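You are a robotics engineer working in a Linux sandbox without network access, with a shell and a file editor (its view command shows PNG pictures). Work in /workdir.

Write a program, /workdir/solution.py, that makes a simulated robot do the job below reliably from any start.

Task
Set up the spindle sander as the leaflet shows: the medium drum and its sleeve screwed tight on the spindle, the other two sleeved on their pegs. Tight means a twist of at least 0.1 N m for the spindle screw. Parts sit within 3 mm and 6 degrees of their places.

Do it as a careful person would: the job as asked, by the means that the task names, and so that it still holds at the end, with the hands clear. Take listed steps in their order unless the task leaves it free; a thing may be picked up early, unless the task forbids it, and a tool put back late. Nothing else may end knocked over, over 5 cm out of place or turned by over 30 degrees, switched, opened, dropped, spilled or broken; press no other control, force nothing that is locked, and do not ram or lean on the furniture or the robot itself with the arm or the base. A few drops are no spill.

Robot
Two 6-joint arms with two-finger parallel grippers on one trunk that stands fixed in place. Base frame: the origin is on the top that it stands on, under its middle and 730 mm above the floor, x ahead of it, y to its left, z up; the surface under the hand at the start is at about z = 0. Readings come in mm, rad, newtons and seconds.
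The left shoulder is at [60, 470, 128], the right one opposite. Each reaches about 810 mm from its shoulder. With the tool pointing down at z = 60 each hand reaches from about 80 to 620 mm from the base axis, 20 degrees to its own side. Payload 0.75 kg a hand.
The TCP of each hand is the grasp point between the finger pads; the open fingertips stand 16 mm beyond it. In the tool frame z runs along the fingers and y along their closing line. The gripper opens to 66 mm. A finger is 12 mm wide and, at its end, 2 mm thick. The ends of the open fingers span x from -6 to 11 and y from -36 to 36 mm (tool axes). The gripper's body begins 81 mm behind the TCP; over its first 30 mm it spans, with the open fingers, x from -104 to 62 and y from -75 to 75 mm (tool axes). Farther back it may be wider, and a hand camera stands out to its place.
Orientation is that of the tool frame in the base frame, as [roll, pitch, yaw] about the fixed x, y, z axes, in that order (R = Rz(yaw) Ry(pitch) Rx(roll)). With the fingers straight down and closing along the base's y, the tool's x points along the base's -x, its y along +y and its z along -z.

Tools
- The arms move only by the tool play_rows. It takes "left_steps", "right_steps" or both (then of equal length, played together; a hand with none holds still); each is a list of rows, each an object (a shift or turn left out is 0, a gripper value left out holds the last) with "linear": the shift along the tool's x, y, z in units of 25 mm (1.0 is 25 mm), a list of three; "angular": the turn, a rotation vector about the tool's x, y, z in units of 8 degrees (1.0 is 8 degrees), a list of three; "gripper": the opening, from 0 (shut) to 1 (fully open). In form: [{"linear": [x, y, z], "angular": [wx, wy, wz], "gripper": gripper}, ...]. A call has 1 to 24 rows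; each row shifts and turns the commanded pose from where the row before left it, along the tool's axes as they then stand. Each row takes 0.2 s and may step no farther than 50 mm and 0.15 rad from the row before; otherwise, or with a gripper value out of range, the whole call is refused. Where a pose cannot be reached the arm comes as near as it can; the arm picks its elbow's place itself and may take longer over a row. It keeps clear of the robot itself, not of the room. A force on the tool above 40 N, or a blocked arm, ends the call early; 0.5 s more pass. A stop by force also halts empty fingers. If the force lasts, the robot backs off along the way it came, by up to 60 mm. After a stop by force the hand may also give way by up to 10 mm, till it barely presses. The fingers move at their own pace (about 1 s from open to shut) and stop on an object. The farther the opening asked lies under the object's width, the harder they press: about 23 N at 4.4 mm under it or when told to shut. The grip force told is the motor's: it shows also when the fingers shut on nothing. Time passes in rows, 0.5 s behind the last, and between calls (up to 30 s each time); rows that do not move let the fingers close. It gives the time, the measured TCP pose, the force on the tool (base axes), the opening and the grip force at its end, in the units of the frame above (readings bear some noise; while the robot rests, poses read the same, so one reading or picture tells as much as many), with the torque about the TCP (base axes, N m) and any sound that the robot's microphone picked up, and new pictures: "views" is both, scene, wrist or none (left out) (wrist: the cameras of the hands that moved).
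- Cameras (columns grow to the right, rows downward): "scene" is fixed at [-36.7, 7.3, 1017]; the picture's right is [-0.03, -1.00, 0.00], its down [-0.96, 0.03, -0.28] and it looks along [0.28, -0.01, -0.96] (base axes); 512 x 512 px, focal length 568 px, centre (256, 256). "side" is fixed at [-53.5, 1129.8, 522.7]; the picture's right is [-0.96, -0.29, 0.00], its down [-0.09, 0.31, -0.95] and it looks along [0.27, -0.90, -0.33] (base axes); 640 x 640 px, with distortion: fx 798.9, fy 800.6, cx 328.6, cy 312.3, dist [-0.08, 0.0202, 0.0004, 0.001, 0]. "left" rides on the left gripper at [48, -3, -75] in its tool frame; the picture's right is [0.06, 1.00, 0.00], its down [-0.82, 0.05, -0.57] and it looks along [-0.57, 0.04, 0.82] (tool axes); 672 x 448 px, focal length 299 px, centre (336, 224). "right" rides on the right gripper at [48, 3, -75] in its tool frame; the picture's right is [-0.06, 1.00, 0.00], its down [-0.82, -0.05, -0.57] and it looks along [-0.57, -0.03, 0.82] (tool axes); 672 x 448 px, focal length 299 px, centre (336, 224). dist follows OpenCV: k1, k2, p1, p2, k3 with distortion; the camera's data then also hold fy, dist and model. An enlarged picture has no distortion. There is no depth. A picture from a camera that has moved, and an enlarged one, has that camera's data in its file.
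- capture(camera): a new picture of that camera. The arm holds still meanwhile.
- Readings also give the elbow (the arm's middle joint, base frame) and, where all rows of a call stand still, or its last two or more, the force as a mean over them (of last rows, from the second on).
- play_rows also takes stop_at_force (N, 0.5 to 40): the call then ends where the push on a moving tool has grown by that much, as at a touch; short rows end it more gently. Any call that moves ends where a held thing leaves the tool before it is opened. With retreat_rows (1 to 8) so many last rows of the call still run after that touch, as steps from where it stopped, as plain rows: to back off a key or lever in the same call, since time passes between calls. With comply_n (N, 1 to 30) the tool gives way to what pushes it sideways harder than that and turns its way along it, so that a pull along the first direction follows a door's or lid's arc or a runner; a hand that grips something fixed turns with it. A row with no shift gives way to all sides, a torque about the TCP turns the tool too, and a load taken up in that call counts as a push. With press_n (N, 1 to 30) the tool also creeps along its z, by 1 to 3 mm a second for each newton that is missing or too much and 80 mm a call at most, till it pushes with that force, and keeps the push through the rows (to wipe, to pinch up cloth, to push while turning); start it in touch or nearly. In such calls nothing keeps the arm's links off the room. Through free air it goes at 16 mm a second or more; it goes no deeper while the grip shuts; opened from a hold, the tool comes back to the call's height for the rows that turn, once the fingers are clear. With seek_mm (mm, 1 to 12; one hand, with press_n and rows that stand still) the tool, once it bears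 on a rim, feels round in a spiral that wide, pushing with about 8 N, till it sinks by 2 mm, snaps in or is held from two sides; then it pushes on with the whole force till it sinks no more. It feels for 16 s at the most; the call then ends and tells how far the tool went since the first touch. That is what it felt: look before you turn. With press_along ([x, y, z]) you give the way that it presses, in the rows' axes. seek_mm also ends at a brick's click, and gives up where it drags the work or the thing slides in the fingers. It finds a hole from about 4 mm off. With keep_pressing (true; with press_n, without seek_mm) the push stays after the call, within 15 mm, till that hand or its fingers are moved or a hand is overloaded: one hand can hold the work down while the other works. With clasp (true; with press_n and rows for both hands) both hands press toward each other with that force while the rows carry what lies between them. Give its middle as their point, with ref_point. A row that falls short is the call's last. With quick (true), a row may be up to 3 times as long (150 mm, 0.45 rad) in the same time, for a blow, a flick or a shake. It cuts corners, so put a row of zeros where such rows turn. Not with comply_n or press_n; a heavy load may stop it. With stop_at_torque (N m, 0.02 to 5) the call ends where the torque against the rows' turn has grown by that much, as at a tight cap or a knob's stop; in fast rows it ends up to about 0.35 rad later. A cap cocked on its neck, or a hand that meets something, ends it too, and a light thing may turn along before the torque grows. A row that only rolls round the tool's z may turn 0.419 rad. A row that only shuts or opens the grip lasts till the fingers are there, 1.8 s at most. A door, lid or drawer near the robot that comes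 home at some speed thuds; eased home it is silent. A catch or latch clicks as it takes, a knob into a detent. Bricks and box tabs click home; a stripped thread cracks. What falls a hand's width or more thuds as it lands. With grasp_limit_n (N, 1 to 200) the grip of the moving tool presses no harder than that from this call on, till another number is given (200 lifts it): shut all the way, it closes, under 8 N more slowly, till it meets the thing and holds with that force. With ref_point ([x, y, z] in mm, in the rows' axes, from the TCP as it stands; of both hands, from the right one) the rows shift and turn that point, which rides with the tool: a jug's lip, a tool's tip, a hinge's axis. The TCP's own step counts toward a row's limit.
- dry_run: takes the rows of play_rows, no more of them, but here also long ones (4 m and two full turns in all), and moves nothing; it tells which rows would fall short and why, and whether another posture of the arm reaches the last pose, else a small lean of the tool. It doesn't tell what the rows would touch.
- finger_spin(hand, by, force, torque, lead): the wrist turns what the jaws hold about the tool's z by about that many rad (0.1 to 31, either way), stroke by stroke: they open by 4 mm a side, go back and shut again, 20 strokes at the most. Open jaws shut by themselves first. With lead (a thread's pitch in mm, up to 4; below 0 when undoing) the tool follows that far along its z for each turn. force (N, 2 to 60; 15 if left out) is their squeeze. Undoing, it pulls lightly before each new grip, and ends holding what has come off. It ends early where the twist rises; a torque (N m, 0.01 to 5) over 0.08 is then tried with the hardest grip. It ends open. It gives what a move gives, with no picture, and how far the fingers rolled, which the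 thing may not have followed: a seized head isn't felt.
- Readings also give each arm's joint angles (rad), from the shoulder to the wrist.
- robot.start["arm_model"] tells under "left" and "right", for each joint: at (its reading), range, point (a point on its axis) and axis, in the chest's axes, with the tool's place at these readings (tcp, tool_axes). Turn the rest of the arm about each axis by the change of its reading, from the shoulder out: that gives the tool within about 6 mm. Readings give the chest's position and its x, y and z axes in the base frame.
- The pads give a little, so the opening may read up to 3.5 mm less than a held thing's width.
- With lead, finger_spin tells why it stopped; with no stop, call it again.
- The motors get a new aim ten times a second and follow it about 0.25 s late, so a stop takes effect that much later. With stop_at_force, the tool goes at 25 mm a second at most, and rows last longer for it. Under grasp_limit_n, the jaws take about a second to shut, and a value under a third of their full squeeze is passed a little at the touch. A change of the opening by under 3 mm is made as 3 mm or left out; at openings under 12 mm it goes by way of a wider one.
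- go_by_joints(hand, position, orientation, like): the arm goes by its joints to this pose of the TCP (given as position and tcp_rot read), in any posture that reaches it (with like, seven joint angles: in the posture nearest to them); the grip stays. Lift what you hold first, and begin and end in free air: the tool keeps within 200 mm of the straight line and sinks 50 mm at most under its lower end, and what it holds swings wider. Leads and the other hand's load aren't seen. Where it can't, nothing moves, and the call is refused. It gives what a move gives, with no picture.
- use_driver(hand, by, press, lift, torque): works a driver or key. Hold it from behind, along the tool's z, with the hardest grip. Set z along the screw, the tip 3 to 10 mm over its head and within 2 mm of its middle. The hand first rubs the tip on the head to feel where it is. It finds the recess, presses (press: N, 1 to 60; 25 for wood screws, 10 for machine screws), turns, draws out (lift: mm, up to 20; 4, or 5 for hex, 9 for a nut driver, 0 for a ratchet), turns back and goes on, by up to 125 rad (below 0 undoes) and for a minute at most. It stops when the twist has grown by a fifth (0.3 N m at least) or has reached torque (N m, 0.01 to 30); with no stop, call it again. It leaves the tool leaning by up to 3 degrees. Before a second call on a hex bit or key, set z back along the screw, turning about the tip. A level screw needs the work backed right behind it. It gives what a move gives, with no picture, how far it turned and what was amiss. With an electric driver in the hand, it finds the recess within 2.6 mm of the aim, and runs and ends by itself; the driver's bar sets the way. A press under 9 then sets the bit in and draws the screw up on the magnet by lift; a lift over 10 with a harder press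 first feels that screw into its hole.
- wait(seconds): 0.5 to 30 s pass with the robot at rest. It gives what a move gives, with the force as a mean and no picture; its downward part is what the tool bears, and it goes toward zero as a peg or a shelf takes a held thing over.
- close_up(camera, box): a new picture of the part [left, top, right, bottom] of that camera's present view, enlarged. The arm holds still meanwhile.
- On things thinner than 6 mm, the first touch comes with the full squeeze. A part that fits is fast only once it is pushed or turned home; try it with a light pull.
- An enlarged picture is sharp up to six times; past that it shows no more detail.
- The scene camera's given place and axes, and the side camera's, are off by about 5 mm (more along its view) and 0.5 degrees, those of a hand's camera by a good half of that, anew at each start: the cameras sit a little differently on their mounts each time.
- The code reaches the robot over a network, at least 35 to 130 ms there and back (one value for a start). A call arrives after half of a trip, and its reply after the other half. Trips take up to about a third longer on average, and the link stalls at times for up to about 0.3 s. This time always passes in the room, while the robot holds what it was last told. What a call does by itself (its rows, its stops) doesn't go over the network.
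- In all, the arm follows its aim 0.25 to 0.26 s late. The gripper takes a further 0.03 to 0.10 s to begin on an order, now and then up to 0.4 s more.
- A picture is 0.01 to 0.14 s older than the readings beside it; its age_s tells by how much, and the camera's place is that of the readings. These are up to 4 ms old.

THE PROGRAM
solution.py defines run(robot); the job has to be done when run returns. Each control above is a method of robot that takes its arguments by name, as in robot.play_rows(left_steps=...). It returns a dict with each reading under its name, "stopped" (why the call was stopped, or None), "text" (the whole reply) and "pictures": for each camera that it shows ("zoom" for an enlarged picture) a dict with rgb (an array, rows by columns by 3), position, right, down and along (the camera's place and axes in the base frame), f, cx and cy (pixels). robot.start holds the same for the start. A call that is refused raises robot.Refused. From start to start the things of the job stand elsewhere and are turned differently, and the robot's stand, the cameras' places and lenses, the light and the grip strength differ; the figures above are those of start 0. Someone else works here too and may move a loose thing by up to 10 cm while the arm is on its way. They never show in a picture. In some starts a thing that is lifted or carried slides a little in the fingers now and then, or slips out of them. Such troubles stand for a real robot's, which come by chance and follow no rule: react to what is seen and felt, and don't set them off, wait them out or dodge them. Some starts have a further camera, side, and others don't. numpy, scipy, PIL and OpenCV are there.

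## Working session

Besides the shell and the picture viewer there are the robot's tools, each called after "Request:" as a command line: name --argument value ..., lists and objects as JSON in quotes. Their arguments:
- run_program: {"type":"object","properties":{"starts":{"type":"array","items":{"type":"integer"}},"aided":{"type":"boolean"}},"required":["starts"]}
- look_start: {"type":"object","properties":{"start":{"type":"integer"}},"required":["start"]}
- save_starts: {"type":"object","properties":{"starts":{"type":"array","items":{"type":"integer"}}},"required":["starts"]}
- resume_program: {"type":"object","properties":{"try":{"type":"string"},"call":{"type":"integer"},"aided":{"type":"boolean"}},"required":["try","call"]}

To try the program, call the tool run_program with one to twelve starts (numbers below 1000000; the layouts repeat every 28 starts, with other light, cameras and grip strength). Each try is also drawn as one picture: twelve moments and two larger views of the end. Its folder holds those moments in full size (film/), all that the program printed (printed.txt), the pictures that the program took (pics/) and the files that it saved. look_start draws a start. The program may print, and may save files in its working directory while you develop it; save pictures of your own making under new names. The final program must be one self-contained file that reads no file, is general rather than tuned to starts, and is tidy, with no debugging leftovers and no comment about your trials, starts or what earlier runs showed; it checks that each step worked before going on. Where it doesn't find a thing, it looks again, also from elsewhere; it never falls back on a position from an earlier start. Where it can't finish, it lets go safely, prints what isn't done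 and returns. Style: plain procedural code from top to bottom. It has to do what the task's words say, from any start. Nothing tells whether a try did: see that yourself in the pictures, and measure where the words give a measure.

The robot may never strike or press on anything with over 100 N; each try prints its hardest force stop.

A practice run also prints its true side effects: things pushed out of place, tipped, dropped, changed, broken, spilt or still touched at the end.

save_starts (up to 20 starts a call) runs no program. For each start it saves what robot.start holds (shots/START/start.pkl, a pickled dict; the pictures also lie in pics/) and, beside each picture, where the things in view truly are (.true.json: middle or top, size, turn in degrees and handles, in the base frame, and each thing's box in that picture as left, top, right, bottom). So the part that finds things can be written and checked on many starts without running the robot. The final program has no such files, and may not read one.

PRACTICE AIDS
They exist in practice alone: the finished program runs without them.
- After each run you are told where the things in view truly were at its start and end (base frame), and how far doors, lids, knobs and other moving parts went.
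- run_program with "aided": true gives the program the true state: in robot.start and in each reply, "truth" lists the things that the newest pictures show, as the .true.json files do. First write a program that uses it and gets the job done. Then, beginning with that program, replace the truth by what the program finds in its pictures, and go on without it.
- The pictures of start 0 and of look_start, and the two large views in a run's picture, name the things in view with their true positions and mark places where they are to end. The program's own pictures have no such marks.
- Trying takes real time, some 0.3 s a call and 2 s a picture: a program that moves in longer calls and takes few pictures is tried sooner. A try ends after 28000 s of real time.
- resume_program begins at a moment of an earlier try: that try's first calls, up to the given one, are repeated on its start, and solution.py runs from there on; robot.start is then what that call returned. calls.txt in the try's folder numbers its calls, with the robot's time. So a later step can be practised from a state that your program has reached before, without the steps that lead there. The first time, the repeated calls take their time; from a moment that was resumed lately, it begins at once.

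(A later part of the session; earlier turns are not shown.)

```bash
cd /workdir && cat src/f_look.py
```

```text
# ---------------------------------------------------------------- looking through a hand's camera

def enlarged(robot, camera, whole, around=None, radius=0):
    """A picture free of distortion, enlarged to a ball given in the camera's frame if there is one."""
    size = np.array(whole.free.shape[::-1])
    half, middle = size / 2, size / 2
    if around is not None:
        half = half * np.clip(radius * whole.f / around[2] / half[1], 1 / 5.5, 1)
        middle = np.clip(project(whole, around), half, size - half)
    corners = np.r_[middle - half, middle + half].round().astype(int).tolist()
    return as_picture(robot.close_up(camera=camera, box=corners)['pictures']['zoom'])


def snap(arm, around=None, radius=0):
    """A picture from the hand's camera with the fingers masked."""
    pic = enlarged(arm.robot, arm.hand, arm.camera, around, radius)
    pic.view = tool_now(arm) @ arm.mount
    pic.bare = pic.free.copy()
    mask_fingers(pic, arm.mount, arm.width)
    return pic


def find_sander(cell, pic, expected, reach):
    """The sander's pose as a picture shows it, searched within reach pixels of the expected one, or None."""
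    def outline(eye):
        return sander_edges(eye, cell.fitted)

    guess = invert(pic.view) @ expected
    if reach > 40:
        turns = [(0, 0, a * DEG) for a in (-7, -3.5, 0, 3.5, 7)]
        guess = slide_outline(pic, variants(guess, np.zeros(3), (0.93, 1, 1.07), turns), outline, reach)
        guess = fit_outline(pic, guess, outline, [20, 20, 20, 0.08, 0.08, 0.08], (12, 10, 8, 6))[0]
    elif reach:
        guess = slide_outline(pic, [guess], outline, reach)
    pose, share, count = fit_outline(pic, guess, outline, [5, 5, 5] + [0.02 if reach > 40 else 0.005] * 3)
    log('  sander', show('sander', pic, [(pose, outline, True)] + ([(pic.held[1], lambda e: part_edges(pic.held[0], e), False)] if pic.held else [])), round(share, 2), count, (pic.view @ pose)[:3, 3] - expected[:3, 3], turn_vector((pic.view @ pose)[:3, :3] @ expected[:3, :3].T) / DEG)  #DBG
    return pic.view @ pose if share > 0.55 and count > 30 else None


def fit_mount(arm, pic):
    """How far the camera sits off its nominal mount, in six numbers, from the fingers' outline, or None."""
    bare = Record(**{**vars(pic), 'free': pic.bare, 'maps': None})
    edges, tip = finger_edges(arm.width), frame(origin=FINGER_TIP)
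    edges[:, :3] -= FINGER_TIP
    guess = slide_outline(bare, [invert(nominal_mount(arm.hand)) @ tip], lambda eye: edges, 20)
    pose, share, _ = fit_outline(bare, guess, lambda eye: edges, [4, 4, 4, 0.008, 0.008, 0.008], (8, 6, 4, 3, 2))
    if share < .85: log('  mount', show('mount', bare, [(pose, lambda eye: edges, True)]), round(share, 2), (tip @ invert(pose))[:3, 3])  #DBG
    step = invert(nominal_mount(arm.hand)) @ tip @ invert(pose)
    return np.r_[step[:3, 3], turn_vector(step[:3, :3])] if share > 0.6 else None


def camera_over(arm, place, heading, slant, height):
    """The tool's pose at which its camera looks at a place from that height, slanting toward the heading."""
    axes = pointing_down(heading, slant - 35 * DEG)
    eye = place + height * np.array([-np.cos(heading) * np.tan(slant), -np.sin(heading) * np.tan(slant), 1])
    return frame(axes, eye - axes @ arm.mount[:3, 3])


def calibration_poses(cell, arm, count):
    """Tool poses that show the sander from well apart."""
    solids, shape, choices = solids_of(cell, arm), hand_shape(FULL_OPENING), []
    middle = carry(cell.sander, [30, 0, 0])
    for heading in heading_from(arm.hand, middle) + np.arange(-120, 121, 20) * DEG:
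        for slant in np.array([12, 25, 38, 50, 58]) * DEG:
            q = joints_of(arm.hand, camera_over(arm, middle, heading, slant, 235))
            if joint_room(q) > 0.05 and clearance(solids, arm.hand, q, shape) > 40:
                choices.append((slant, q))
    steep = max(40 * DEG, min(slant for slant, _ in choices) + 10 * DEG)
    choices = [q for slant, q in choices if slant < steep]
    chosen = [min(choices, key=lambda q: abs(q[5]) + abs(q[3]))]
    while len(chosen) < count:
        chosen.append(max(choices, key=lambda q: min(np.linalg.norm((q - c) * [2, 2, 2, 2, 2, 1]) for c in chosen)))
    return [tool_of(arm.hand, q) for q in chosen[:1] + sorted(chosen[1:], key=lambda q: q[5])]


def solve_calibration(cell, views, mounts, start):
    """The joint offsets, camera mounts and sander pose that best explain the views taken so far."""
    doubt = np.r_[OFFSET_DOUBT, MOUNT_DOUBT, OFFSET_DOUBT, MOUNT_DOUBT, SANDER_DOUBT]

    def apply(x):
        for arm, part in zip(cell.arms, (x * doubt)[:18].reshape(2, 9)):
            arm.offsets = part[:6]
            arm.mount = frame(turn(part[6:]), FINGER_TIP - turn(part[6:]) @ FINGER_TIP) @ mounts[arm.hand]
        cell.sander = start @ nudge((x * doubt)[18:])

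    def residuals(x):
        apply(x)
        errors = [invert(cell.sander) @ tool_of(arm.hand, q + arm.offsets) @ arm.mount @ seen for arm, q, seen in views]
        gap = sander_gap(cell.board, shifted(cell.sander, (start - cell.sander)[:3, 3] * [1, 1, 0]))
        return np.concatenate([x, [gap / 1.5]] + [np.r_[e[:3, 3] / 0.8, turn_vector(e[:3, :3]) / 0.005] for e in errors])

    found = least_squares(residuals, np.zeros(24), loss='soft_l1', f_scale=2, ftol=1e-4)
    apply(found.x)
    if len(views) in (5, 10): log('  calib', (found.x * doubt)[:18] / DEG, cell.sander[:3, 3], cell.sander[:2, 2] / DEG, 'worst', np.abs(found.fun[25:]).reshape(-1, 6).max(1))  #DBG


def calibrate(cell):
    """Looks at the sander with each hand. Returns whether both saw it often enough."""
    views, mounts, start = [], {arm.hand: arm.mount for arm in cell.arms}, cell.sander
    for arm in cell.arms[::-1]:
        steps, seen = [], 0
        for goal in calibration_poses(cell, arm, 5):
            travel(cell, arm, goal, FULL_OPENING)
            pic = snap(arm)
            steps += [step for step in [fit_mount(arm, pic)] if step is not None]
            sander = find_sander(cell, pic, cell.sander, 90 if seen < 2 else 44)
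            if steps:
                mounts[arm.hand] = nominal_mount(arm.hand) @ nudge(np.median(steps, axis=0))
            if sander is not None:
                seen += 1
                views.append((arm, arm.q, invert(pic.view) @ sander))
                solve_calibration(cell, views, mounts, start)
        park(cell, arm)
        if seen < 2:
            return False
    shift = (cell.sander - start)[:3, 3] * [1, 1, 0]
    cell.scene_shift, cell.board, cell.stand = cell.scene_shift + shift, shifted(cell.board, shift), shifted(cell.stand, shift)
    cell.leaflet = None if cell.leaflet is None else shifted(cell.leaflet, shift)
    cell.parts = {name: shifted(pose, shift) for name, pose in cell.parts.items()}
    return True


def fit_part(pic, name, guess, doubt, reach, width=None):
    """A part's pose in the camera's frame and the share of its outline that fits, searched within reach mm.

    With a width, the part is the one in the fingers, which squeeze a soft part out of round.
    """
    part, loose = PARTS[name], width is None
    pivot = UP * (part.h / 2 if loose else part.grip)
    oval = np.array([1, 1 if loose or part.h < 30 else min(1, (width + PAD_GIVE) / 2 / part.r), 1])

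    def outline(eye):
        return part_edges(name, eye / oval + pivot) * np.tile(oval, 2) - np.r_[pivot, 0, 0, 0]

    DBG.outline = lambda e: outline(e - pivot) + np.r_[pivot, 0, 0, 0]  #DBG
    pose = guess @ frame(origin=pivot)
    depth = max(pose[2, 3], 40)
    turns = [np.zeros(3)] + [np.eye(3)[axis] * share * doubt[3 + axis] for axis in (0, 1)
                             for share in (-1, -0.5, 0.5, 1) if doubt[3 + axis] > 0.05]
    scales = 1 + np.linspace(-1, 1, 3) * min(reach, doubt[2], 6) / depth
    pose = slide_outline(pic, variants(pose, np.zeros(3), scales, turns), outline,
                         int(np.clip(reach * pic.f / depth, 4, 70)), loose)
    first = np.clip(1.5 * pic.f / depth, 4, 10)
    pose, share, _ = fit_outline(pic, pose, outline, doubt, (first, 0.7 * first, 0.5 * first, 2, 2), loose)
    for step in (0.03, 0.015):
        for start in variants(pose, np.zeros(3), 1 + np.array([-step, step]) * min(1, doubt[2] / 4)):
            other, other_share, _ = fit_outline(pic, slide_outline(pic, [start], outline, 6, loose), outline, doubt,
                                                (3, 2, 2), loose)
            if other_share > share + 0.02:
                pose, share = other, other_share
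    return pose @ frame(origin=-pivot), share


def find_part(arm, name, expected, reach, least=0.55):
    """A loose part's pose from a close look at where it is expected, or None."""
    part = PARTS[name]
    middle = carry(invert(tool_now(arm) @ arm.mount) @ expected, [0, 0, part.h / 2])
    pic = snap(arm, middle, np.hypot(part.r, part.h / 2) + reach + 6)
    slant = abs(expected[2, 2])
    doubt = [reach / 2 + 2] * 3 + ([0.01, 0.01] if slant > UPRIGHT else [0.12, 0.1 if slant > 0.3 else 0.02]) + [0.001]
    pose, share = fit_part(pic, name, invert(pic.view) @ expected, doubt, reach)
    log('  part', name, show('part', pic, [(pose, lambda e: part_edges(name, e), True)]), round(share, 2), carry(pic.view @ pose, [0, 0, part.h / 2]), carry(pic.view @ pose, [0, 0, part.h / 2]) - carry(expected, [0, 0, part.h / 2]), (pic.view @ pose)[:3, 2])  #DBG
    return pic.view @ pose if share > least else None


def shows_colour(pic, name, top):
    """Whether a fair share of a part's top face, given by its pose in the camera's frame, has the part's colour."""
    part = PARTS[name]
    usual, spread = np.float32(COLOURS[part.colour])
    pixels = project(pic, carry(top, circle_edges([0, 0, 0], (part.r + part.bore) / 2, 40)[:, :3]))
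    tint = np.log(sample(pic.image, pixels[None])[0] + 3) @ TINT + COLOURS['steel'][0]
    DBG.colour = np.mean(np.linalg.norm(((tint - usual) / (spread + 0.1))[:, 1:], axis=1) < 2)  #DBG
    return part.colour in ('steel', 'black') or np.mean(np.linalg.norm(((tint - usual) / (spread + 0.1))[:, 1:], axis=1) < 2) > 0.2


def find_on_post(cell, arm, name):
    """A part's pose on its spindle or peg as the hand's camera shows it from above, and its height over its seat."""
    part = PARTS[name]
    sander = find_sander(cell, snap(arm), cell.sander, 24)
    if sander is None:
        return None, np.inf
    seat = seat_pose(sander, name)
    pic = snap(arm, carry(invert(tool_now(arm) @ arm.mount) @ seat, (part.h + 5) * UP), part.r + 18)

    def outline(eye):
        edges = part_edges(name, eye + part.h * UP)
        edges = edges[edges[:, 2] > (0 if name == 'screw' else part.h - 4)]
        if name in ('washer', 'throat ring'):
            post = SPINDLE_RADIUS if name == 'washer' else PARTS['medium sleeve'].r
            edges = edges[~behind_cylinder(edges[:, :3], eye + part.h * UP, post + 1, 0, SPINDLE_TOP - HOLE_FLOOR)]
        if name == 'screw':
            edges = edges[edges[:, 2] > SHANK_LENGTH - 4]
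        return edges - np.r_[part.h * UP, 0, 0, 0]

    tops = [invert(pic.view) @ seat @ frame(origin=(part.h + height) * UP)
            for height in (0, 3, 6, 9, 13, 18, 24, 31, 39, 48, 58) if height < part.entry - part.seat[2] + 8]
    tries = [fit_outline(pic, slide_outline(pic, [top], outline, int(1.5 * pic.f / top[2, 3]) + 2), outline,
                         [1, 1, 2, 0.02, 0.02, 0.001], (4, 3, 2)) for top in tops]
    heights = [(invert(seat) @ pic.view @ top)[2, 3] - part.h for top, _, _ in tries]
    best = np.argmax([share - 0.1 * (abs(height) > SEATED) for (_, share, _), height in zip(tries, heights)])
    log('  post', name, show('post', pic, [(tries[best][0], outline, True)]), round(tries[best][1], 2), (invert(seat) @ pic.view @ tries[best][0])[:3, 3] - part.h * UP, np.round([t[1] for t in tries][:5], 2), np.round(heights[:5], 1))  #DBG
    if tries[best][1] < 0.45 or not shows_colour(pic, name, tries[best][0]):
        log('  not on post', shows_colour(pic, name, tries[best][0]))  #DBG
        return None, np.inf
    return pic.view @ tries[best][0] @ frame(origin=-part.h * UP), heights[best]


def measure_grasp(arm):
    """Measures from a close look how the held part sits in the fingers. Returns whether it was seen there."""
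    name, part = arm.held, PARTS[arm.held]
    guess, cocked = invert(arm.mount) @ arm.grasp, 0.18 if name == 'screw' else 0.01
    pic = snap(arm, carry(guess, [0, 0, part.h * 0.6]), np.hypot(part.r, part.h / 2) + 8)
    pose, share = fit_part(pic, name, guess, [1.5, 0.4, 1.5, cocked, 0.015, 0.001], 3, arm.width)
    if share < 0.8:
        other, other_share = fit_part(pic, name, guess, [5, 0.4, 5, cocked + 0.02, 0.2, 0.001], 14, arm.width)
        if other_share > share + 0.1:
            pose, share = other, other_share
    log('  held', name, show('held', pic, [(pose, DBG.outline, False)]), round(share, 2), (invert(guess) @ pose)[:3, 3], turn_vector((invert(guess) @ pose)[:3, :3]) / DEG, 'y', carry(arm.mount @ pose, [0, 0, PARTS[name].grip])[1].round(2))  #DBG
    if share > 0.45:
        arm.grasp = arm.mount @ pose
    return share > 0.45


def grasp_unchanged(arm, pic):
    """Whether a picture shows the held part where it was measured."""
    known = invert(arm.mount) @ arm.grasp
    pose, share = fit_part(pic, arm.held, known, [1, 0.4, 1, 0.01, 0.03, 0.001], 3, arm.width)
    ends = [[0, 0, 0], [0, 0, PARTS[arm.held].h]]
    moved = np.abs(project(pic, carry(pose, ends)) - project(pic, carry(known, ends))).max()
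    if not (share > 0.45 and moved < 1.8): log('  changed', round(share, 2), round(moved, 1))  #DBG
    return share > 0.45 and moved < 1.8
```

```bash
cd /workdir && cat src/g_survey.py
```

```text
# ---------------------------------------------------------------- mapping the bench with the scene camera

def bench_picture(robot, whole):
    """The work area in one sharp picture, joined from enlarged tiles of the scene camera's view."""
    side, back = len(whole.free), invert(whole.view)
    area = project(whole, carry(back, corners_of(slab(frame(origin=BENCH_MIDDLE), WORK_HALF, 0, 90))))
    low, high = np.clip(area.min(0), 0, side), np.clip(area.max(0), 0, side)
    counts = np.ceil((high - low) / (TILE * whole.f / carry(back, BENCH_MIDDLE)[2]) - 0.2).astype(int)
    step = int(min(np.ceil(((high - low) / counts).max()), side // counts.max()))
    origin = np.clip(np.round((low + high - step * counts) / 2), 0, side - step * counts).astype(int)
    hull, tiles = cv2.convexHull(area.astype(np.float32)), {}
    for column, row in np.ndindex(*counts):
        corner = origin + step * np.array([column, row])
        if cv2.pointPolygonTest(hull, (corner + step / 2).tolist(), True) > -0.4 * step:
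            reply = robot.close_up(camera='scene', box=np.r_[corner, corner + step].tolist())
            tiles[column, row] = reply['pictures']['zoom']
    (column, row), first = next(iter(tiles.items()))
    size = len(first['rgb'])
    rgb, taken = np.zeros((counts[1] * size, counts[0] * size, 3), np.uint8), np.zeros(counts[::-1], bool)
    for (i, j), tile in tiles.items():
        rgb[j * size:(j + 1) * size, i * size:(i + 1) * size], taken[j, i] = tile['rgb'], True
    pic = as_picture(dict(first, rgb=rgb, cx=first['cx'] + column * size, cy=first['cy'] + row * size))
    pic.free &= cv2.erode(np.kron(taken, np.ones((size, size), np.uint8)), np.ones((9, 9), np.uint8)) > 0
    return pic


def from_above(pic, middle, half, grain):
    """A picture as taken from the same place looking straight down: half mm round a point, grain mm a pixel."""
    eye, axes = pic.view[:3, 3], np.array([[0, -1, 0], [-1, 0, 0], [0, 0, -1.0]])
    size = (2 * np.broadcast_to(half, 2)[::-1] / grain).astype(int)
    f, centre = (eye[2] - middle[2]) / grain, (size - 1) / 2 - ((middle - eye) @ axes)[:2] / grain
    rays = np.dstack([(np.stack(np.meshgrid(*map(np.arange, size)), -1) - centre) / f, np.ones(size[::-1])])
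    pixels = np.clip(project(pic, rays @ axes.T @ pic.view[:3, :3]), -9, 9999).astype(np.float32)
    coarser = grain * pic.f / np.linalg.norm(middle - eye)
    image = sample(cv2.GaussianBlur(pic.image, (0, 0), 0.45 * coarser) if coarser > 1.6 else pic.image, pixels)
    free = cv2.erode(cv2.remap(pic.free.view(np.uint8), pixels, None, cv2.INTER_NEAREST), np.ones((5, 5)), borderValue=0)
    view = Record(image=image, f=f, centre=centre, view=frame(axes, eye), free=free > 0, held=None, maps=None)
    view.rgb = np.clip(image, 0, 255).astype(np.uint8)  #DBG
    return view


def silhouette(pic, points):
    """Which pixels the hull of these points covers."""
    mask = np.zeros(pic.free.shape, np.uint8)
    pixels = np.clip(project(pic, carry(invert(pic.view), points)), -9999, 9999)
    return cv2.fillConvexPoly(mask, cv2.convexHull(pixels.round().astype(np.int32)), 1) > 0


def corners_of(solid, margin=0):
    """Points whose hull is a box or cylinder, grown by a margin."""
    pose, half, is_round = solid
    plan = circle_edges([0, 0, 0], 1, 20)[:, :2] if is_round else [(-1, -1), (-1, 1), (1, -1), (1, 1)]
    return carry(pose, np.array([(x, y, z) for x, y in plan for z in (-1, 1)]) * (half + margin))


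def tints(pic, grain):
    """Brightness, redness and yellowness of each pixel against its surroundings, as logarithms."""
    logs = np.log(pic.image + 3) @ TINT
    weight = pic.free.astype(np.float32)
    for _ in range(2):
        around = [cv2.blur(cv2.blur(layer, (int(90 / grain),) * 2), (int(90 / grain),) * 2)
                  for layer in (logs * weight[..., None], weight)]
        found = logs - around[0] / (around[1][..., None] + 1e-4)
        weight = pic.free / (1 + np.square(found / np.float32([0.3, 0.1, 0.1])).sum(2) ** 2)
    return found


def peaks(pic, strength, spread, count):
    """Directions from the camera to the highest points of a map, smoothed over so many pixels."""
    smooth = cv2.GaussianBlur(strength * pic.free, (0, 0), spread)
    tops = (smooth == cv2.dilate(smooth, np.ones((2 * int(spread) + 3,) * 2))) & (smooth > 0.1 * smooth.max())
    pixels = np.argwhere(tops)[np.argsort(-smooth[tops])[:count], ::-1]
    return np.c_[(pixels - pic.centre) / pic.f, np.ones(len(pixels))] @ pic.view[:3, :3].T


def at_level(pic, ray, level):
    return pic.view[:3, 3] + ray * (level - pic.view[2, 3]) / ray[2]


def match(pic, guesses, outline, reach, doubt):
    """The pose in the base frame that fits best, starting from the guesses, and its share of the outline."""
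    pose = slide_outline(pic, [invert(pic.view) @ guess for guess in guesses], outline, reach)
    pose, share, _ = fit_outline(pic, pose, outline, doubt)
    return pic.view @ pose, share


def spot_sander(cell, pic):
    """The sander's pose, searched all over a picture, or None."""
    def outline(eye):
        return sander_edges(eye, cell.fitted)

    top, square = from_above(pic, BENCH_MIDDLE + SANDER_LEVEL * UP, WORK_HALF, 4), rectangle_edges(0, [82.5, 82.5], 8)
    found = [(None, 0.55)]
    for x, y in np.ndindex(2, 5):
        guesses = [invert(top.view) @ frame(about_z(a * DEG), (230 + 200 * x, 200 * y - 400, SANDER_LEVEL))
                   for a in range(0, 90, 5)]
        place = (top.view @ slide_outline(top, guesses, lambda eye: square, 28))[:3, 3]
        guesses = [frame(about_z(a * DEG), place) for a in range(0, 360, 4)]
        found.append(match(from_above(pic, place, 230, 1.6), guesses, outline, 8, [9, 9, 12, 0.04, 0.04, 0.05]))
    pose = max(found, key=lambda choice: choice[1])[0]
    log('sander', np.sort([s for _, s in found])[::-1][:3])  #DBG
    if pose is None:
        return None
    pose = match(from_above(pic, pose[:3, 3], 230, 0.7), [pose], outline, 2, [4, 4, 10, 0.04, 0.04, 0.02])[0]
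    return frame(pose[:3, :3], at_level(pic, pose[:3, 3] - pic.view[:3, 3], SANDER_LEVEL))


def spot_board(cell, pic):
    """The poses of the board and of the leaflet behind it. The leaflet's is None if it does not show."""
    top = from_above(pic, BENCH_MIDDLE + BOARD_TOP * UP, np.add(WORK_HALF, 60), 2)
    mask_solids(top, sander_solids(cell))
    guesses = [frame(about_z(a * DEG), BENCH_MIDDLE + BOARD_TOP * UP) for a in np.arange(-12, 12.1, 0.75)]
    board, share = match(top, guesses, board_edges, 80, [9, 9, 9, 0.006, 0.006, 0.02])
    log('board', round(share, 2))  #DBG
    if share < 0.45:
        return None, None
    board = frame(about_z(np.arctan2(board[1, 0], board[0, 0])), at_level(pic, board[:3, 3] - pic.view[:3, 3], BOARD_TOP))
    guesses = [board @ frame(about_z(a * DEG), (LEAFLET_FOOT, y, -BOARD_TOP))
               for a in range(-10, 11) for y in range(-240, 241, 40)]
    leaflet, share = match(top, guesses, leaflet_edges, 16, [9, 9, 4, 0.006, 0.02, 0.02])
    log('leaflet', round(share, 2))  #DBG
    return board, leaflet if share > 0.5 else None


def mask_solids(pic, solids, margin=3):
    for solid in solids:
        corners = corners_of(solid, margin)
        pic.free &= ~silhouette(pic, np.minimum(corners, [np.inf, np.inf, min(pic.view[2, 3] - 20, 280)]))


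def floor_under(cell, name, place):
    """The level of what a part would rest on at a place, and the headings in which the board's edge falls off there."""
    local = carry(invert(cell.board), place)[:2]
    if name in STANDS and name != 'screw' and np.linalg.norm(local - STANDS[name][:2]) < 20:
        return BOARD_TOP + STANDS[name][2], []
    outward = [cell.board[:2, axis] * np.sign(local[axis])
               for axis in np.flatnonzero(np.abs(np.abs(local) - BOARD_HALF) < PARTS[name].r)]
    return BOARD_TOP * (np.abs(local) < BOARD_HALF).all(), [np.arctan2(y, x) for x, y in outward]


def resting(name, place, floor, heading=0.0, tilt=0.0):
    """A part's pose with its middle over a place, its axis tilted toward a heading, touching the floor."""
    axes = about_z(heading) @ about_y(tilt)
    pose = frame(axes, place - axes[:, 2] * PARTS[name].h / 2)
    return shifted(pose, (floor - foot_level(name, pose)) * UP)


def stances(pic, name, ray, floor, slopes=()):
    """The ways in which a part could rest on a line of sight, in groups of like ones, each with how usual it is.

    slopes are the headings toward which it may lean off the board's edge.
    """
    if name == 'screw':
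        groups = [(1, [(floor, heading, SCREW_TILT) for heading in HEADINGS]), (0.6, [(floor, 0, np.pi)])]
    elif PARTS[name].h > 30:
        groups = [(1, [(floor, 0, 0)]), (1, [(floor, heading, np.pi / 2) for heading in np.arange(0, 180, 10) * DEG])]
    else:
        groups = [(1, [(floor, 0, 0)]), *((1, [(0, heading, tilt * DEG) for tilt in (20, 30, 40, 50)]) for heading in slopes),
                  (0.8, [(floor, heading, tilt * DEG) for heading in HEADINGS[::2] for tilt in (12, 25, 40, 60)])]
    groups = [(usual, [resting(name, np.zeros(3), *stance) for stance in group]) for usual, group in groups]
    return [(usual, [shifted(pose, at_level(pic, ray, middle_of(name, pose)[2]) * [1, 1, 0]) for pose in group])
            for usual, group in groups]


def likeness_of(name, tint):
    usual, spread = np.float32(COLOURS[PARTS[name].colour])
    return np.exp(-0.5 * np.square((tint - usual) / spread).sum(2))


def colour_fit(pic, likeness, name, pose):
    """How much of its colour there is on a part's outline, and how much just outside it."""
    part = PARTS[name]
    pieces = [(SHANK_RADIUS, 0, SHANK_LENGTH), (part.r, SHANK_LENGTH, part.h)] if name == 'screw' else [(part.r, 0, part.h)]
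    inner, whole, outer = (np.any([silhouette(pic, corners_of(cylinder(pose, *piece), margin)) for piece in pieces], 0)
                           for margin in (0, 1.5, 6))
    inner &= ~np.all([silhouette(pic, corners_of(cylinder(pose, part.bore, z, z))) for z in (0, part.h)], 0)
    return [likeness[area & pic.free].sum() / (area.sum() + 1) for area in (inner, outer & ~whole)]


def match_stances(pic, name, groups, hiding):
    """For each group of stances the pose that fits best, and how well. The hiding solids are left out of the picture."""
    part = PARTS[name]
    near = from_above(pic, middle_of(name, groups[0][1][0]), part.h / 2 + part.r + 35, 0.35 if name == 'screw' else 0.6)
    mask_solids(near, hiding)
    found = []
    for usual, guesses in groups:
        doubt = [5, 5, 1, 0.002, 0.002, 0.002] if len(guesses) == 1 else [1, 5, 5, 0.1, 0.02, 0.002]
        pose, share = match(near, guesses, lambda eye: part_edges(name, eye), 24, doubt if usual > 0.9 else [3, 3, 3, 0.15, 0.15, 0.002])
        found.append((usual * share, pose))
    return found


def spot_on_bench(cell, pic, names):
    """Poses in which the named parts may lie on the bench or the board, as (score, name, pose)."""
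    top = from_above(pic, BENCH_MIDDLE + 30 * UP, np.add(WORK_HALF, 90), 1.2)
    hiding = sander_solids(cell) + fixed_solids(cell)
    hiding.append(cylinder(cell.board @ frame(origin=(*STANDS['screw'][:2], 0)), STAND_RADIUS, 0, STANDS['screw'][2]))
    mask_solids(top, hiding)
    for arm in cell.arms:
        if tool_now(arm)[2, 3] < pic.view[2, 3] - 300:
            top.free &= ~silhouette(top, carry(tool_now(arm), 1.1 * hand_shape(FULL_OPENING)[:, :3]))
    top.free &= silhouette(top, corners_of(slab(frame(origin=cell.board[:3, 3] * [0, 1, 0] + BENCH_MIDDLE), BENCH_HALF, 0, 0)))
    tint, found = tints(top, 1.2), []
    for name in names:
        likeness = likeness_of(name, tint)
        for ray in peaks(top, likeness, 0.6 * PARTS[name].r + 1, 12 if name == 'screw' else 6):
            groups = stances(top, name, ray, *floor_under(cell, name, at_level(top, ray, BOARD_TOP + 5)))
            for share, pose in match_stances(pic, name, groups, hiding):
                inner, outer = colour_fit(top, likeness, name, pose)
                found.append((share * max(inner - outer, 0) ** 0.5, name, pose))
    DBG.top = top  #DBG
    return found


def spot_on_sander(cell, pic, name):
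    """Poses in which a part may have fallen onto the sander's table or plate, as (score, name, pose)."""
    pic = Record(**{**vars(pic), 'view': invert(cell.sander) @ pic.view})
    table, plate, *posts = sander_solids(Record(sander=np.eye(4), fitted=cell.fitted))
    top = from_above(pic, np.array([45.0, 0, 0]), (190, 130), 0.8)
    mask_solids(top, posts)
    on_table = top.free & silhouette(top, corners_of(slab(np.eye(4), np.subtract(TABLE_HALF, 4), 0, 0)))
    if not on_table.any():
        return []
    logs = np.log(top.image + 3) @ TINT
    strength = likeness = likeness_of(name, logs - np.median(logs[on_table], axis=0) + np.float32(COLOURS['steel'][0]))
    if PARTS[name].colour == 'steel':
        hole = silhouette(top, corners_of(cylinder(np.eye(4), HOLE_RADIUS + 2, 0, 0)))
        strength = likeness * np.where(on_table & ~hole, edge_maps(top).max(0)[1:-1, 1:-1], ~silhouette(top, corners_of(table, 3)))
    strength = strength * np.any([silhouette(top, corners_of(solid, 10)) for solid in (table, plate)], 0)
    found = []
    for ray in peaks(top, strength.astype(np.float32), PARTS[name].r, 8):
        high = (np.abs(at_level(top, ray, 4)[:2]) < np.add(TABLE_HALF, 3)).all()
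        for share, pose in match_stances(pic, name, stances(top, name, ray, 0 if high else PLATE_TOP), posts + [table] * (not high)):
            inner, outer = colour_fit(top, likeness, name, pose)
            found.append((share * max(inner - 0.7 * outer, 0) ** 0.5, name, cell.sander @ pose))
    return found


def spot_parts(cell, pic, names, least=0.18, sought=None):
    """The poses of those of the named parts that a picture shows with at least that score.

    The sought part is looked for on top of the sander as well.
    """
    choices = spot_on_bench(cell, pic, names) + (spot_on_sander(cell, pic, sought) if sought else [])
    choices = [(score * 0.6 ** sum(np.linalg.norm(middle_of(name, pose) - place) < 20 for place in cell.misses[name]),
                name, pose) for score, name, pose in choices]
    DBG.choices = choices  #DBG
    found = {}
    for score, name, pose in sorted(choices, key=lambda choice: -choice[0]):
        apart = [np.linalg.norm(middle_of(name, pose) - middle_of(other, known)) > PARTS[other].r
                 for other, known in found.items()]
        if score > least and name not in found and all(apart):
            found[name] = pose
    return found


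def loose_names(cell):
    return [name for name in PARTS if name not in cell.fitted and all(arm.held != name for arm in cell.arms)]


def survey(cell, sought=None):
    """Parks the arms and maps the bench anew. Returns whether the sander and the board are known."""
    for arm in cell.arms:
        park(cell, arm)
    pic = bench_picture(cell.robot, cell.camera)
    savepic(pic, 'bench%d.pkl' % DBG.t)  #DBG
    pic.view = shifted(pic.view, cell.scene_shift)
    sander, marks = spot_sander(cell, pic), [[0, 0, 0], [PLATE_END, 0, 0]]
    if sander is not None and (not cell.mapped or np.abs(carry(sander - cell.sander, marks)[:, :2]).max() > 10):
        log('sander at', sander[:3, 3], sander[:2, 2] / DEG)  #DBG
        cell.sander = sander
        if not cell.mapped:
            board, cell.leaflet = spot_board(cell, pic)
            if board is None:
                return False
            cell.board, cell.stand, cell.mapped = board, stand_on(board), True
        cell.sander = shifted(sander, -sander_gap(cell.board, sander) * UP)
    if cell.mapped:
        cell.parts = spot_parts(cell, pic, loose_names(cell), sought=sought)
        log('survey', DBG.t, *['%s %s' % (n, np.r_[middle_of(n, p), p[2, 2] * 100].round()) for n, p in cell.parts.items()])  #DBG
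    return cell.mapped
```

```bash
cd /workdir && cat src/h_plan.py
```

```text
# ---------------------------------------------------------------- choosing a hand and a grasp

def grasp_pose(name, lean):
    """The tool's pose in a part's frame when it holds the part at that lean."""
    axes = pointing_down(0, lean)
    return frame(axes, THINGS[name].grip * UP - axes @ THINGS[name].pad)


def tip_level(tool, opening=0):
    """The height of the fingertips' lowest corner."""
    return carry(tool, FINGER_TIP + [[x, y * (opening / 2 + 2), 0] for x in (-5, 5) for y in (-1, 1)])[:, 2].min()


def way_out(tool):
    """The steepest direction in which the tool can leave a part that lies between its fingers."""
    return unit(UP - tool[:3, 1] * tool[2, 1])


def way_back(tool):
    """The direction in which the tool backs off a part so that its camera keeps that in view."""
    return -tool[:3, 2] if tool[2, 0] < 0 else way_out(tool)


def foot_level(name, pose):
    """The height of a part's lowest point."""
    part, slant = PARTS[name], np.hypot(*pose[:2, 2])
    rims = [(0, SHANK_RADIUS), (SHANK_LENGTH, part.r)] if name == 'screw' else [(0, part.r), (part.h, part.r)]
    return min(pose[2, 3] + z * pose[2, 2] - radius * slant for z, radius in rims)


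def off_the_ground(name, pose, tool):
    """A grasp raised so that the fingertips stay above what the part lies or leans on."""
    floor = foot_level(name, pose)
    if name == 'washer' and abs(floor - BOARD_TOP - STANDS[name][2]) < 4:
        floor = BOARD_TOP
    if 0.4 < abs(pose[2, 2]) < 0.96 and floor < BOARD_TOP / 2:
        floor += BOARD_TOP
    low = floor + 0.3 - tip_level(tool, opening_for(name) * (abs(tool[2, 1]) > 0.1))
    return shifted(tool, max(low, 0) / way_out(tool)[2] * way_out(tool))


def opening_for(name):
    return 34 if name == 'screw' else min(FULL_OPENING, 2 * PARTS[name].r + 18)


def release_level(name, grasp):
    """The level on the sander at which a part is let go."""
    return max(PARTS[name].seat[2], PARTS[name].stop - tip_level(invert(grasp)))


def pose_cost(solids, hand, tool, heights, shape):
    """How awkward the poses at these heights above a tool pose are; infinite if one cannot be taken."""
    joints = [joints_of(hand, shifted(tool, height * way_out(tool))) for height in heights]
    room = min(joint_room(q) for q in joints)
    if room < 0.02:
        return np.inf
    gaps = np.min([room_to(solids, hand, q, shape) for q in joints], axis=0)
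    ends = carry(tool, shape[:FINGER_END_POINTS, :3])
    for back, half, row in zip(solids.back[:SURFACES], solids.half, gaps):
        row[:FINGER_END_POINTS][carry(back, ends)[:, 2] > half[2] - 5] = np.inf
    gaps = gaps.min(1)
    if gaps.min() < -4:
        return np.inf
    crowding = 8 / (np.clip(gaps, 0, 30) + 2) - 0.25 - 2 * np.minimum(gaps, 0)
    failures = sum(other == hand and np.abs(q - joints[0]).max() < 0.25 for other, q in solids.shunned)
    return 0.3 / (min(room, 0.5) + 0.05) + crowding.sum() + 0.1 * abs(joints[0][5]) + 2 * failures ** 2


def shun(cell, arm, tool):
    """Notes a pose at which something went wrong, so that other ways are preferred."""
    log('shun', arm.hand)  #DBG
    cell.shunned.append((arm.hand, joints_of(arm.hand, tool)))


def best_pick(solids, hand, name, pose, lean):
    """The cost, the part's pose and the tool's pose of the best way to take a part at that lean."""
    part, shape = PARTS[name], hand_shape(opening_for(name))
    ends = [pose] if name in ('screw', 'clamp disc') else [pose, pose @ frame(about_y(np.pi), part.h * UP)]
    choices = [(np.inf, None, None)]
    for end in ends:
        for heading in np.arctan2(-end[2, 1], -end[2, 0]) + HEADINGS:
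            turned = end @ frame(about_z(heading))
            tool = turned @ grasp_pose(name, lean)
            if tool[2, 2] < -np.cos(52 * DEG) and abs(tool[2, 1]) < (0.51 if part.h > 30 else 0.13):
                tool = off_the_ground(name, turned, tool)
                cost = pose_cost(solids, hand, tool, (0, 25, 60), shape) + 2 * (1 + tool[2, 2]) + 7.5 * abs(tool[2, 1])
                choices.append((cost + 1.0 * (cost < np.inf and headroom(hand, tool) < 90), turned, tool))
    return min(choices, key=lambda choice: choice[0])


def headroom(hand, tool, way=UP):
    """How far the tool can go one way from a pose, up to 100 mm."""
    return next((h for h in range(100, 0, -10) if joint_room(joints_of(hand, shifted(tool, h * way))) > 0), 0)


def look_pose(solids, hand, tool):
    """The pose backed off from a grasp, from which the camera overlooks the part and what is round it."""
    way, shape = way_back(tool), hand_shape(FULL_OPENING)
    poses = [shifted(tool, rise * way_out(tool) + (100 - rise) * way) for rise in (0, 25, 50)]
    poses += [shifted(tool, height * way_out(tool)) for height in (80, 70)]
    costs = [pose_cost(solids, hand, pose, (0,), shape) + i for i, pose in enumerate(poses)]
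    return poses[np.argmin(costs)] if min(costs) < np.inf else shifted(tool, 60 * way_out(tool))


def best_seat(cell, solids, arm, name, grasp):
    """The cost and the held part's pose of the best heading at which to fit it with the sander in view."""
    part, shape = PARTS[name], hand_shape(2 * PARTS[name].r + 5)
    level = release_level(name, grasp)
    heights = np.linspace(0, max(part.entry + 35 - level, 50), 3)
    pic = Record(**{**vars(arm.camera), 'free': arm.camera.free.copy(), 'held': (name, invert(arm.mount) @ grasp)})
    mask_fingers(pic, arm.mount, 2 * part.r)
    seats = [seat_pose(cell.sander, name, level) @ frame(about_z(heading)) for heading in HEADINGS]
    best = np.inf, None
    for cost, seat in sorted(((pose_cost(solids, arm.hand, seat @ invert(grasp), heights, shape), seat) for seat in seats),
                             key=lambda choice: choice[0]):
        if cost < best[0]:
            views = [seat @ frame(origin=(part.entry + h - level) * UP) @ invert(grasp) @ arm.mount for h in (-5, 20)]
            count = min(len(visible_edges(pic, invert(view) @ cell.sander, lambda eye: sander_edges(eye, cell.fitted)))
                        for view in views)
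            DBG.count = count  #DBG
            if count > 34 and cost + (45 / count) ** 4 < best[0]:
                best = cost + (45 / count) ** 4, seat
    return best


def fitting_leans(name):
    """The leans at which a part may be fitted, each with its cost. At these the camera sees its lower end."""
    if name == 'screw':
        return [(lean * DEG, abs(lean + 50) / 10) for lean in (-62, -58, -54, -50, -46, -42)]
    if PARTS[name].h > 30:
        return [(lean * DEG, abs(lean) / 12) for lean in (-60, -52, -45, -30, 0, 8, 15, 22, 30)]
    return [(lean * DEG, abs(lean) / 7) for lean in (-30, -22, -15, -8, 0, 8, 15, 22, 30)]


def fitting_ways(cell, solids, name):
    """The arms and leans with which a part can be fitted, each with its cost, the cheapest first."""
    ways = [(cost + best_seat(cell, solids, arm, name, invert(grasp_pose(name, lean)))[0], arm, lean)
            for arm in cell.arms for lean, cost in fitting_leans(name)]
    return sorted((way for way in ways if way[0] < np.inf), key=lambda way: way[0])


def plan_pick(solids, ways, name, pose):
    """The cheapest of the ways, with the pick from a pose counted in; the cost is infinite if there is none."""
    best = Record(cost=np.inf)
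    for cost, arm, lean in ways:
        if cost + 0.5 < best.cost:
            pick_cost, turned, tool = best_pick(solids, arm.hand, name, pose, lean)
            if cost + pick_cost < best.cost:
                best = Record(cost=cost + pick_cost, arm=arm, pose=turned, tool=tool, lean=lean, rest=None)
    return best


def rough_picks(cell, solids, pose):
    """For each arm the best way to take the screw by its middle, any way round, only to move it."""
    shape, picks = hand_shape(opening_for('screw')), []
    pose = pose @ frame(about_z(np.arctan2(-pose[2, 1], -pose[2, 0])))
    for arm in cell.arms:
        choices = []
        for heading in np.arctan2(pose[1, 2], pose[0, 2]) + HEADINGS:
            for lean in (-30, -15, 0, 15, 30, 45):
                axes = pointing_down(heading, lean * DEG)
                tool = off_the_ground('screw', pose, frame(axes, middle_of('screw', pose) - axes @ PARTS['screw'].pad))
                askew = abs(np.sin(2 * angle_between(axes[:, 1], pose[:3, 2])))
                cost = AWKWARD + pose_cost(solids, arm.hand, tool, (0, 25, 60), shape) + 3 * askew + abs(lean) / 20
                choices.append(Record(cost=cost, arm=arm, pose=pose, tool=tool, lean=lean * DEG))
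        picks.append(min(choices, key=lambda choice: choice.cost))
    return picks


def free_spots(cell, solids, name):
    """Places on the board that are clear of everything, spread well apart, the most open first."""
    reach = np.subtract(BOARD_HALF, 40)
    spots = carry(cell.board, [(x, y, 0) for x in np.linspace(-reach[0], reach[0], 13)
                               for y in np.linspace(-reach[1], reach[1], 37)])
    room = np.minimum(distances(solids, spots + 5 * UP)[2:].min(0) - PARTS[name].r, 70)
    chosen = []
    for i in np.argsort(np.linalg.norm(spots - REST_NEAR, axis=1) / 20 - room):
        if room[i] > 18 and all(np.linalg.norm(spots[i] - spot) > 50 for spot in chosen):
            chosen.append(spots[i])
    return chosen


def rests_at(name, spot, lying):
    """The poses in which a part can be set down on a spot, in groups that differ only by a turn about its axis."""
    if not lying:
        return [[resting(name, spot, spot[2], heading) for heading in HEADINGS]]
    tilt = SCREW_TILT if name == 'screw' else np.pi / 2
    return [[resting(name, spot, spot[2], heading, tilt) @ frame(about_z(spin)) for spin in (0, np.pi)]
            for heading in HEADINGS[::2]]


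def rest_cost(solids, hand, name, grasp, rest):
    tool = rest @ invert(grasp)
    if tool[2, 2] > 0.01:
        return np.inf
    return pose_cost(solids, hand, tool, (0, 25, 50), hand_shape(opening_for(name))) + 2 * (1 + tool[2, 2])


def rest_choices(cell, solids, name, away_from=None):
    """Groups of poses in which a part could be set down, each with what that costs in itself."""
    spots = [spot for spot in free_spots(cell, solids, name) if away_from is None or np.linalg.norm(spot - away_from) > 150]
    standing = [(0, group) for spot in spots[:24] for group in rests_at(name, spot, False)]
    lying = [(3 * (name != 'screw'), group) for spot in spots[:12] for group in rests_at(name, spot, True)]
    return lying if name == 'screw' else standing + lying if PARTS[name].h > 30 else standing


def plan_move(cell, name, away_from=None):
    """The cheapest way to take a part to its seat or, if that is awkward, to a rest from which it is easier.

    With away_from, the part is only to be cleared from that place.
    """
    solids, pose = solids_of(cell, but=name), cell.parts[name]
    ways = fitting_ways(cell, solids, name)
    best = plan_pick(solids, ways if away_from is None else [], name, pose)
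    if best.cost < AWKWARD:
        return best
    most = 135 if name == 'screw' else 90 if PARTS[name].h > 30 else 45
    picks = [plan_pick(solids, [(AWKWARD / 2, arm, lean * DEG)], name, pose)
             for arm in cell.arms for lean in range(-most, most + 1, 15)]
    picks += rough_picks(cell, solids, pose) if name == 'screw' else []
    for extra, group in rest_choices(cell, solids, name, away_from):
        choices = [(extra + pick.cost + rest_cost(solids, pick.arm.hand, name, invert(pick.tool) @ pick.pose, rest),
                    pick, rest) for pick in picks if extra + pick.cost + 2.5 < best.cost for rest in group]
        cost, pick, rest = min(choices, key=lambda choice: choice[0], default=(np.inf, None, None))
        if cost + 1.5 < best.cost:
            cost += plan_pick(solids, ways, name, rest).cost
            if cost < best.cost:
                best = Record(**{**vars(pick), 'cost': cost, 'rest': rest})
    return best
```

```bash
cd /workdir && cat src/i_work.py
```

```text
# ---------------------------------------------------------------- picking and fitting

def miss_of(arm, goal, point):
    """The way from a point of the tool to where the goal pose has it."""
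    return carry(goal, point) - carry(tool_now(arm), point)


def sink(arm, goal, point, axis=UP, push=5):
    """Lowers the tool along an axis to a pose or till it pushes with that force. Returns how far it stays short."""
    free = arm.force @ axis
    beyond = max(-2.5, (goal - tool_aimed(arm))[:3, 3] @ axis)
    for step in range(10):
        if not go_straight(arm, shifted(goal, -beyond * axis), 6):
            break
        short = -miss_of(arm, goal, point) @ axis
        log('   sink', round(beyond, 1), round(short, 1), arm.force)  #DBG
        if short < 0.7 or arm.force @ axis - free > push or beyond > 12:
            break
        lag = arm.aim - arm.trim - arm.q
        arm.trim = arm.trim + 0.35 * np.clip(lag, -0.012, 0.012) * [0, 1, 0, 0, 0, 0]
        beyond += np.clip(0.4 * short, 1, 3)
    return -miss_of(arm, goal, point) @ axis


def rise(arm, height, axis=UP, step=12):
    """Lifts the tool along an axis, as far as the arm reaches. Returns whether the move ran to its end."""
    tool = tool_aimed(arm)
    return go_straight(arm, shifted(tool, min(height, max(headroom(arm.hand, tool, axis), 10)) * axis), step)


def holding(arm, name):
    if name == 'screw':
        return SHANK_RADIUS < arm.width < PARTS[name].h + 3
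    return -5 < arm.width - 2 * THINGS[name].r < 2


def shift_of(name, old, new):
    """How far a part's ends have moved between two poses."""
    ends = [[0, 0, 0], [0, 0, max(PARTS[name].h, PARTS[name].r)]]
    a, b = carry(old, ends), carry(new, ends)
    return min(np.linalg.norm(a - other, axis=1).max() for other in ([b, b[::-1]] if PARTS[name].h > 30 else [b]))


def look_over(cell, arm, name):
    """Updates the map from a hand's camera. Returns how far things round the named part stood off it, or None."""
    part, seen = PARTS[name], spot_parts(cell, snap(arm), loose_names(cell), 0.45)
    expected = seen.pop(name, cell.parts[name])
    pose = find_part(arm, name, expected, 12, 0.7)
    if pose is None:
        middle = carry(invert(tool_now(arm) @ arm.mount), middle_of(name, expected))
        pic = snap(arm, middle, np.hypot(part.r, part.h / 2) + 45)
        pose = spot_parts(cell, pic, [name], 0.25, name if foot_level(name, expected) > BOARD_TOP + 11 else None).get(name)
        log('  over', show('over', pic, [(invert(pic.view) @ (expected if pose is None else pose), lambda e: part_edges(name, e), True)]), np.sort([c[0] for c in DBG.choices])[::-1][:3])  #DBG
    if pose is not None:
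        seen[name] = pose
    log('  shifts', {n: round(shift_of(n, cell.parts[n], p)) for n, p in seen.items() if n in cell.parts})  #DBG
    shifts = [shift_of(other, cell.parts[other], pose) if other in cell.parts else np.inf for other, pose in seen.items()
              if np.linalg.norm(pose[:3, 3] - expected[:3, 3]) < 130]
    cell.parts.update(seen)
    return max(shifts) if name in seen else None


def viewpoint(cell, place):
    """The arm and the tool's pose from which a camera looks down on a place most easily. The pose may be None."""
    solids, shape, choices = solids_of(cell), hand_shape(FULL_OPENING), []
    for arm in cell.arms:
        for heading in heading_from(arm.hand, place) + np.arange(-90, 91, 30) * DEG:
            for slant in np.array([12, 25, 38, 50]) * DEG:
                tool = camera_over(arm, place, heading, slant, 250)
                choices.append((pose_cost(solids, arm.hand, tool, (-25, 0), shape) + 2 * slant, arm, tool))
    cost, arm, tool = min(choices, key=lambda choice: choice[0])
    return arm, tool if cost < np.inf else None


def bring_hand(cell, arm, tool):
    """Parks the other arm and takes this one's open hand to a pose. Returns whether it got there."""
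    for other in cell.arms:
        if other is not arm:
            park(cell, other)
    return travel(cell, arm, tool, FULL_OPENING)


def approach(cell, name, away_from):
    """Brings a hand over a part. Returns the plan for it, or None if the part is not where the map has it."""
    for attempt in range(5):
        plan = plan_move(cell, name, away_from)
        if plan.cost < np.inf:
            log('plan', name, round(plan.cost, 1), plan.arm.hand, round(plan.lean / DEG), DBG.t, '' if plan.rest is None else plan.rest[:3, 2:].T.ravel())  #DBG
            arm, view = plan.arm, look_pose(solids_of(cell, but=name), plan.arm.hand, plan.tool)
        else:
            log('no plan', name)  #DBG
            arm, view = viewpoint(cell, middle_of(name, cell.parts[name]))
            if view is None or attempt:
                break
        if not bring_hand(cell, arm, view):
            shun(cell, arm, plan.tool if plan.cost < np.inf else view)
            continue
        shift = look_over(cell, arm, name)
        if shift is None:
            return None
        if shift < 7 and plan.cost < np.inf:
            break
    return plan


def reach_for(arm, name, pose, tool):
    """Guides the open fingers round a part. Returns its pose as last seen, or None if they did not get there."""
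    part, way = PARTS[name], way_out(tool)
    top = carry(pose, [[0, 0, 0], [0, 0, part.h]])[:, 2].max() + part.r * np.hypot(*pose[:2, 2])
    hover = top + 9 - tip_level(tool)
    grasp, leeway = invert(pose) @ tool, [1.0, 2.0] if name == 'screw' else [2.0, min(2.0, 31.2 - part.r)]
    for height, reach in ((hover + 25, 9), (hover, 4)):
        if not come_down(arm, shifted(tool, min(height, headroom(arm.hand, tool, way)) * way), 0.9):
            return None
        pose = find_part(arm, name, pose, reach)
        if pose is None:
            return None
        tool = off_the_ground(name, pose, pose @ grasp)
    set_opening(arm, opening_for(name))
    for attempt in range(6):
        miss = miss_of(arm, tool, part.pad)
        log('  pick miss', np.array([miss @ np.cross(way, tool[:3, 1]), miss @ tool[:3, 1], miss @ way + hover]))  #DBG
        if abs(miss @ tool[:3, 1]) < leeway[1] and abs(miss @ np.cross(way, tool[:3, 1])) < leeway[0]:
            break
        if not come_down(arm, shifted(tool, hover * way)):
            return None
    short = sink(arm, tool, part.pad, way)
    log('  at grasp', miss_of(arm, tool, part.pad), arm.force, DBG.t)  #DBG
    return pose if short < 3 else None


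def pick(cell, arm, name, pose, tool):
    """Takes a part with the planned grasp. Returns whether the hand holds it, lifted."""
    pose = reach_for(arm, name, pose, tool)
    if pose is not None:
        set_opening(arm, 0, grasp_limit_n=PARTS[name].squeeze)
        log('  width', round(arm.width - 2 * PARTS[name].r, 1), DBG.reply[arm.hand + '_gripper_force'])  #DBG
        if holding(arm, name):
            arm.held, arm.grasp = name, invert(tool_now(arm)) @ pose
            if abs(arm.grasp[1, 2]) < 0.2:
                arm.grasp = frame(about_y(np.arctan2(arm.grasp[0, 2], arm.grasp[2, 2])), arm.grasp[:3, 3] * [1, 0, 1])
            del cell.parts[name]
            rise(arm, 100, pose[:3, 2] if pose[2, 2] > 0.99 else UP)
            if holding(arm, name):
                return True
        arm.held = None
        set_opening(arm, opening_for(name))
    shun(cell, arm, tool)
    rise(arm, 80, way_out(tool))
    return False


def put_down(cell, arm, rest=None):
    """Sets the held part down in that pose or, failing that, wherever is easiest, and lets it go."""
    name = arm.held
    if holding(arm, name) and abs(arm.grasp[1, 2]) < 0.3:
        measure_grasp(arm)
    for attempt in range(4):
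        solids = solids_of(cell)
        if not holding(arm, name):
            break
        if rest is None or rest_cost(solids, arm.hand, name, arm.grasp, rest) == np.inf:
            rest = min(((extra + rest_cost(solids, arm.hand, name, arm.grasp, rest), rest)
                        for extra, group in rest_choices(cell, solids, name) for rest in group), key=lambda choice: choice[0])[1]
        tool = off_the_ground(name, rest, rest @ invert(arm.grasp))
        log('put down', name, rest[:3, 3], rest[:3, 2], rest_cost(solids, arm.hand, name, arm.grasp, rest))  #DBG
        if travel(cell, arm, shifted(tool, 50 * UP)) and come_down(arm, shifted(tool, 12 * UP), 0.9):
            sink(arm, shifted(tool, -3 * UP), PARTS[name].pad, push=4)
            cell.parts[name] = shifted(rest, (tool_now(arm) @ arm.grasp - rest)[:3, 3] * [1, 1, 0])
            break
        shun(cell, arm, tool)
        rise(arm, 40)
        rest = None
    arm.held = None
    set_opening(arm, opening_for(name))
    rise(arm, 100)


def tool_for(arm, seat):
    """The tool's pose that puts the held part on a seat while turning it as little as can be."""
    axes = tool_aimed(arm)[:3, :3] @ arm.grasp[:3, :3]
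    return frame(swing(axes[:, 2], seat[:3, 2]) @ axes, seat[:3, 3]) @ invert(arm.grasp)


def sight(cell, arm, sander, reach):
    """From one picture, the held part's place in the fingers and the sander's pose; None if either is unclear."""
    pic = snap(arm)
    if not (holding(arm, arm.held) and (grasp_unchanged(arm, pic) or measure_grasp(arm))):
        return None
    pic.held = arm.held, invert(arm.mount) @ arm.grasp
    found = find_sander(cell, pic, sander, reach)
    return find_sander(cell, pic, sander, 44) if found is None else found


def held_on(arm, sander, name):
    """The held part's pose over its seat, with heights counted as on the sander."""
    return invert(seat_pose(sander, name, 0)) @ tool_now(arm) @ arm.grasp


def fit_on(cell, arm, name, seat):
    """Carries the held part to a pose on its seat and lets it go there. Returns whether it got that far."""
    part, axis, sander = PARTS[name], cell.sander[:3, 2], cell.sander
    above = shifted(seat, (part.entry + 35 - release_level(name, arm.grasp)) * axis) @ invert(arm.grasp)
    if not travel(cell, arm, above):
        return False
    for height, gain, reach in ((20, 1.0, 24), (9, 0.8, 6)):
        come_down(arm, tool_for(arm, seat_pose(sander, name, part.entry + height)), gain)
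        sander = sight(cell, arm, sander, reach)
        if sander is None:
            return False
    for attempt in range(14):
        come_down(arm, tool_for(arm, seat_pose(sander, name, part.entry + 4.5)), 0.6)
        sander = sight(cell, arm, sander, 0)
        if sander is None:
            return False
        over = held_on(arm, sander, name)
        log(' hover', over[:3, 3] - part.entry * UP, over[:2, 2] / DEG, arm.force)  #DBG
        if np.hypot(*over[:2, 3]) > 0.7 + 0.05 * attempt:
            continue
        level = max(release_level(name, arm.grasp), part.entry - 6)
        sink(arm, tool_for(arm, seat_pose(sander, name, level)), arm.grasp[:3, 3], axis)
        sander = sight(cell, arm, sander, 0)
        if sander is None:
            return False
        over = held_on(arm, sander, name)
        log(' entered', over[:3, 3] - part.entry * UP, over[:2, 2] / DEG, arm.force)  #DBG
        if over[2, 3] < min(level + 3.2, part.entry - 0.5):
            break
    else:
        return False
    goal = tool_for(arm, seat_pose(sander, name, release_level(name, arm.grasp)))
    if over[2, 3] > release_level(name, arm.grasp) + 10:
        go_straight(arm, shifted(goal, 6 * axis), 5, stop_at_force=20)
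    short = sink(arm, goal, arm.grasp[:3, 3], axis)
    over = held_on(arm, sander, name)
    log(' down', round(short, 1), over[:3, 3] - part.seat[2] * UP, over[:2, 2] / DEG, arm.force)  #DBG
    set_opening(arm, 2 * part.r + 6)
    arm.held = None
    rise(arm, max(part.entry, part.seat[2] + part.h) + 25 - carry(invert(sander) @ tool_now(arm), FINGER_TIP)[2], axis)
    return True
```

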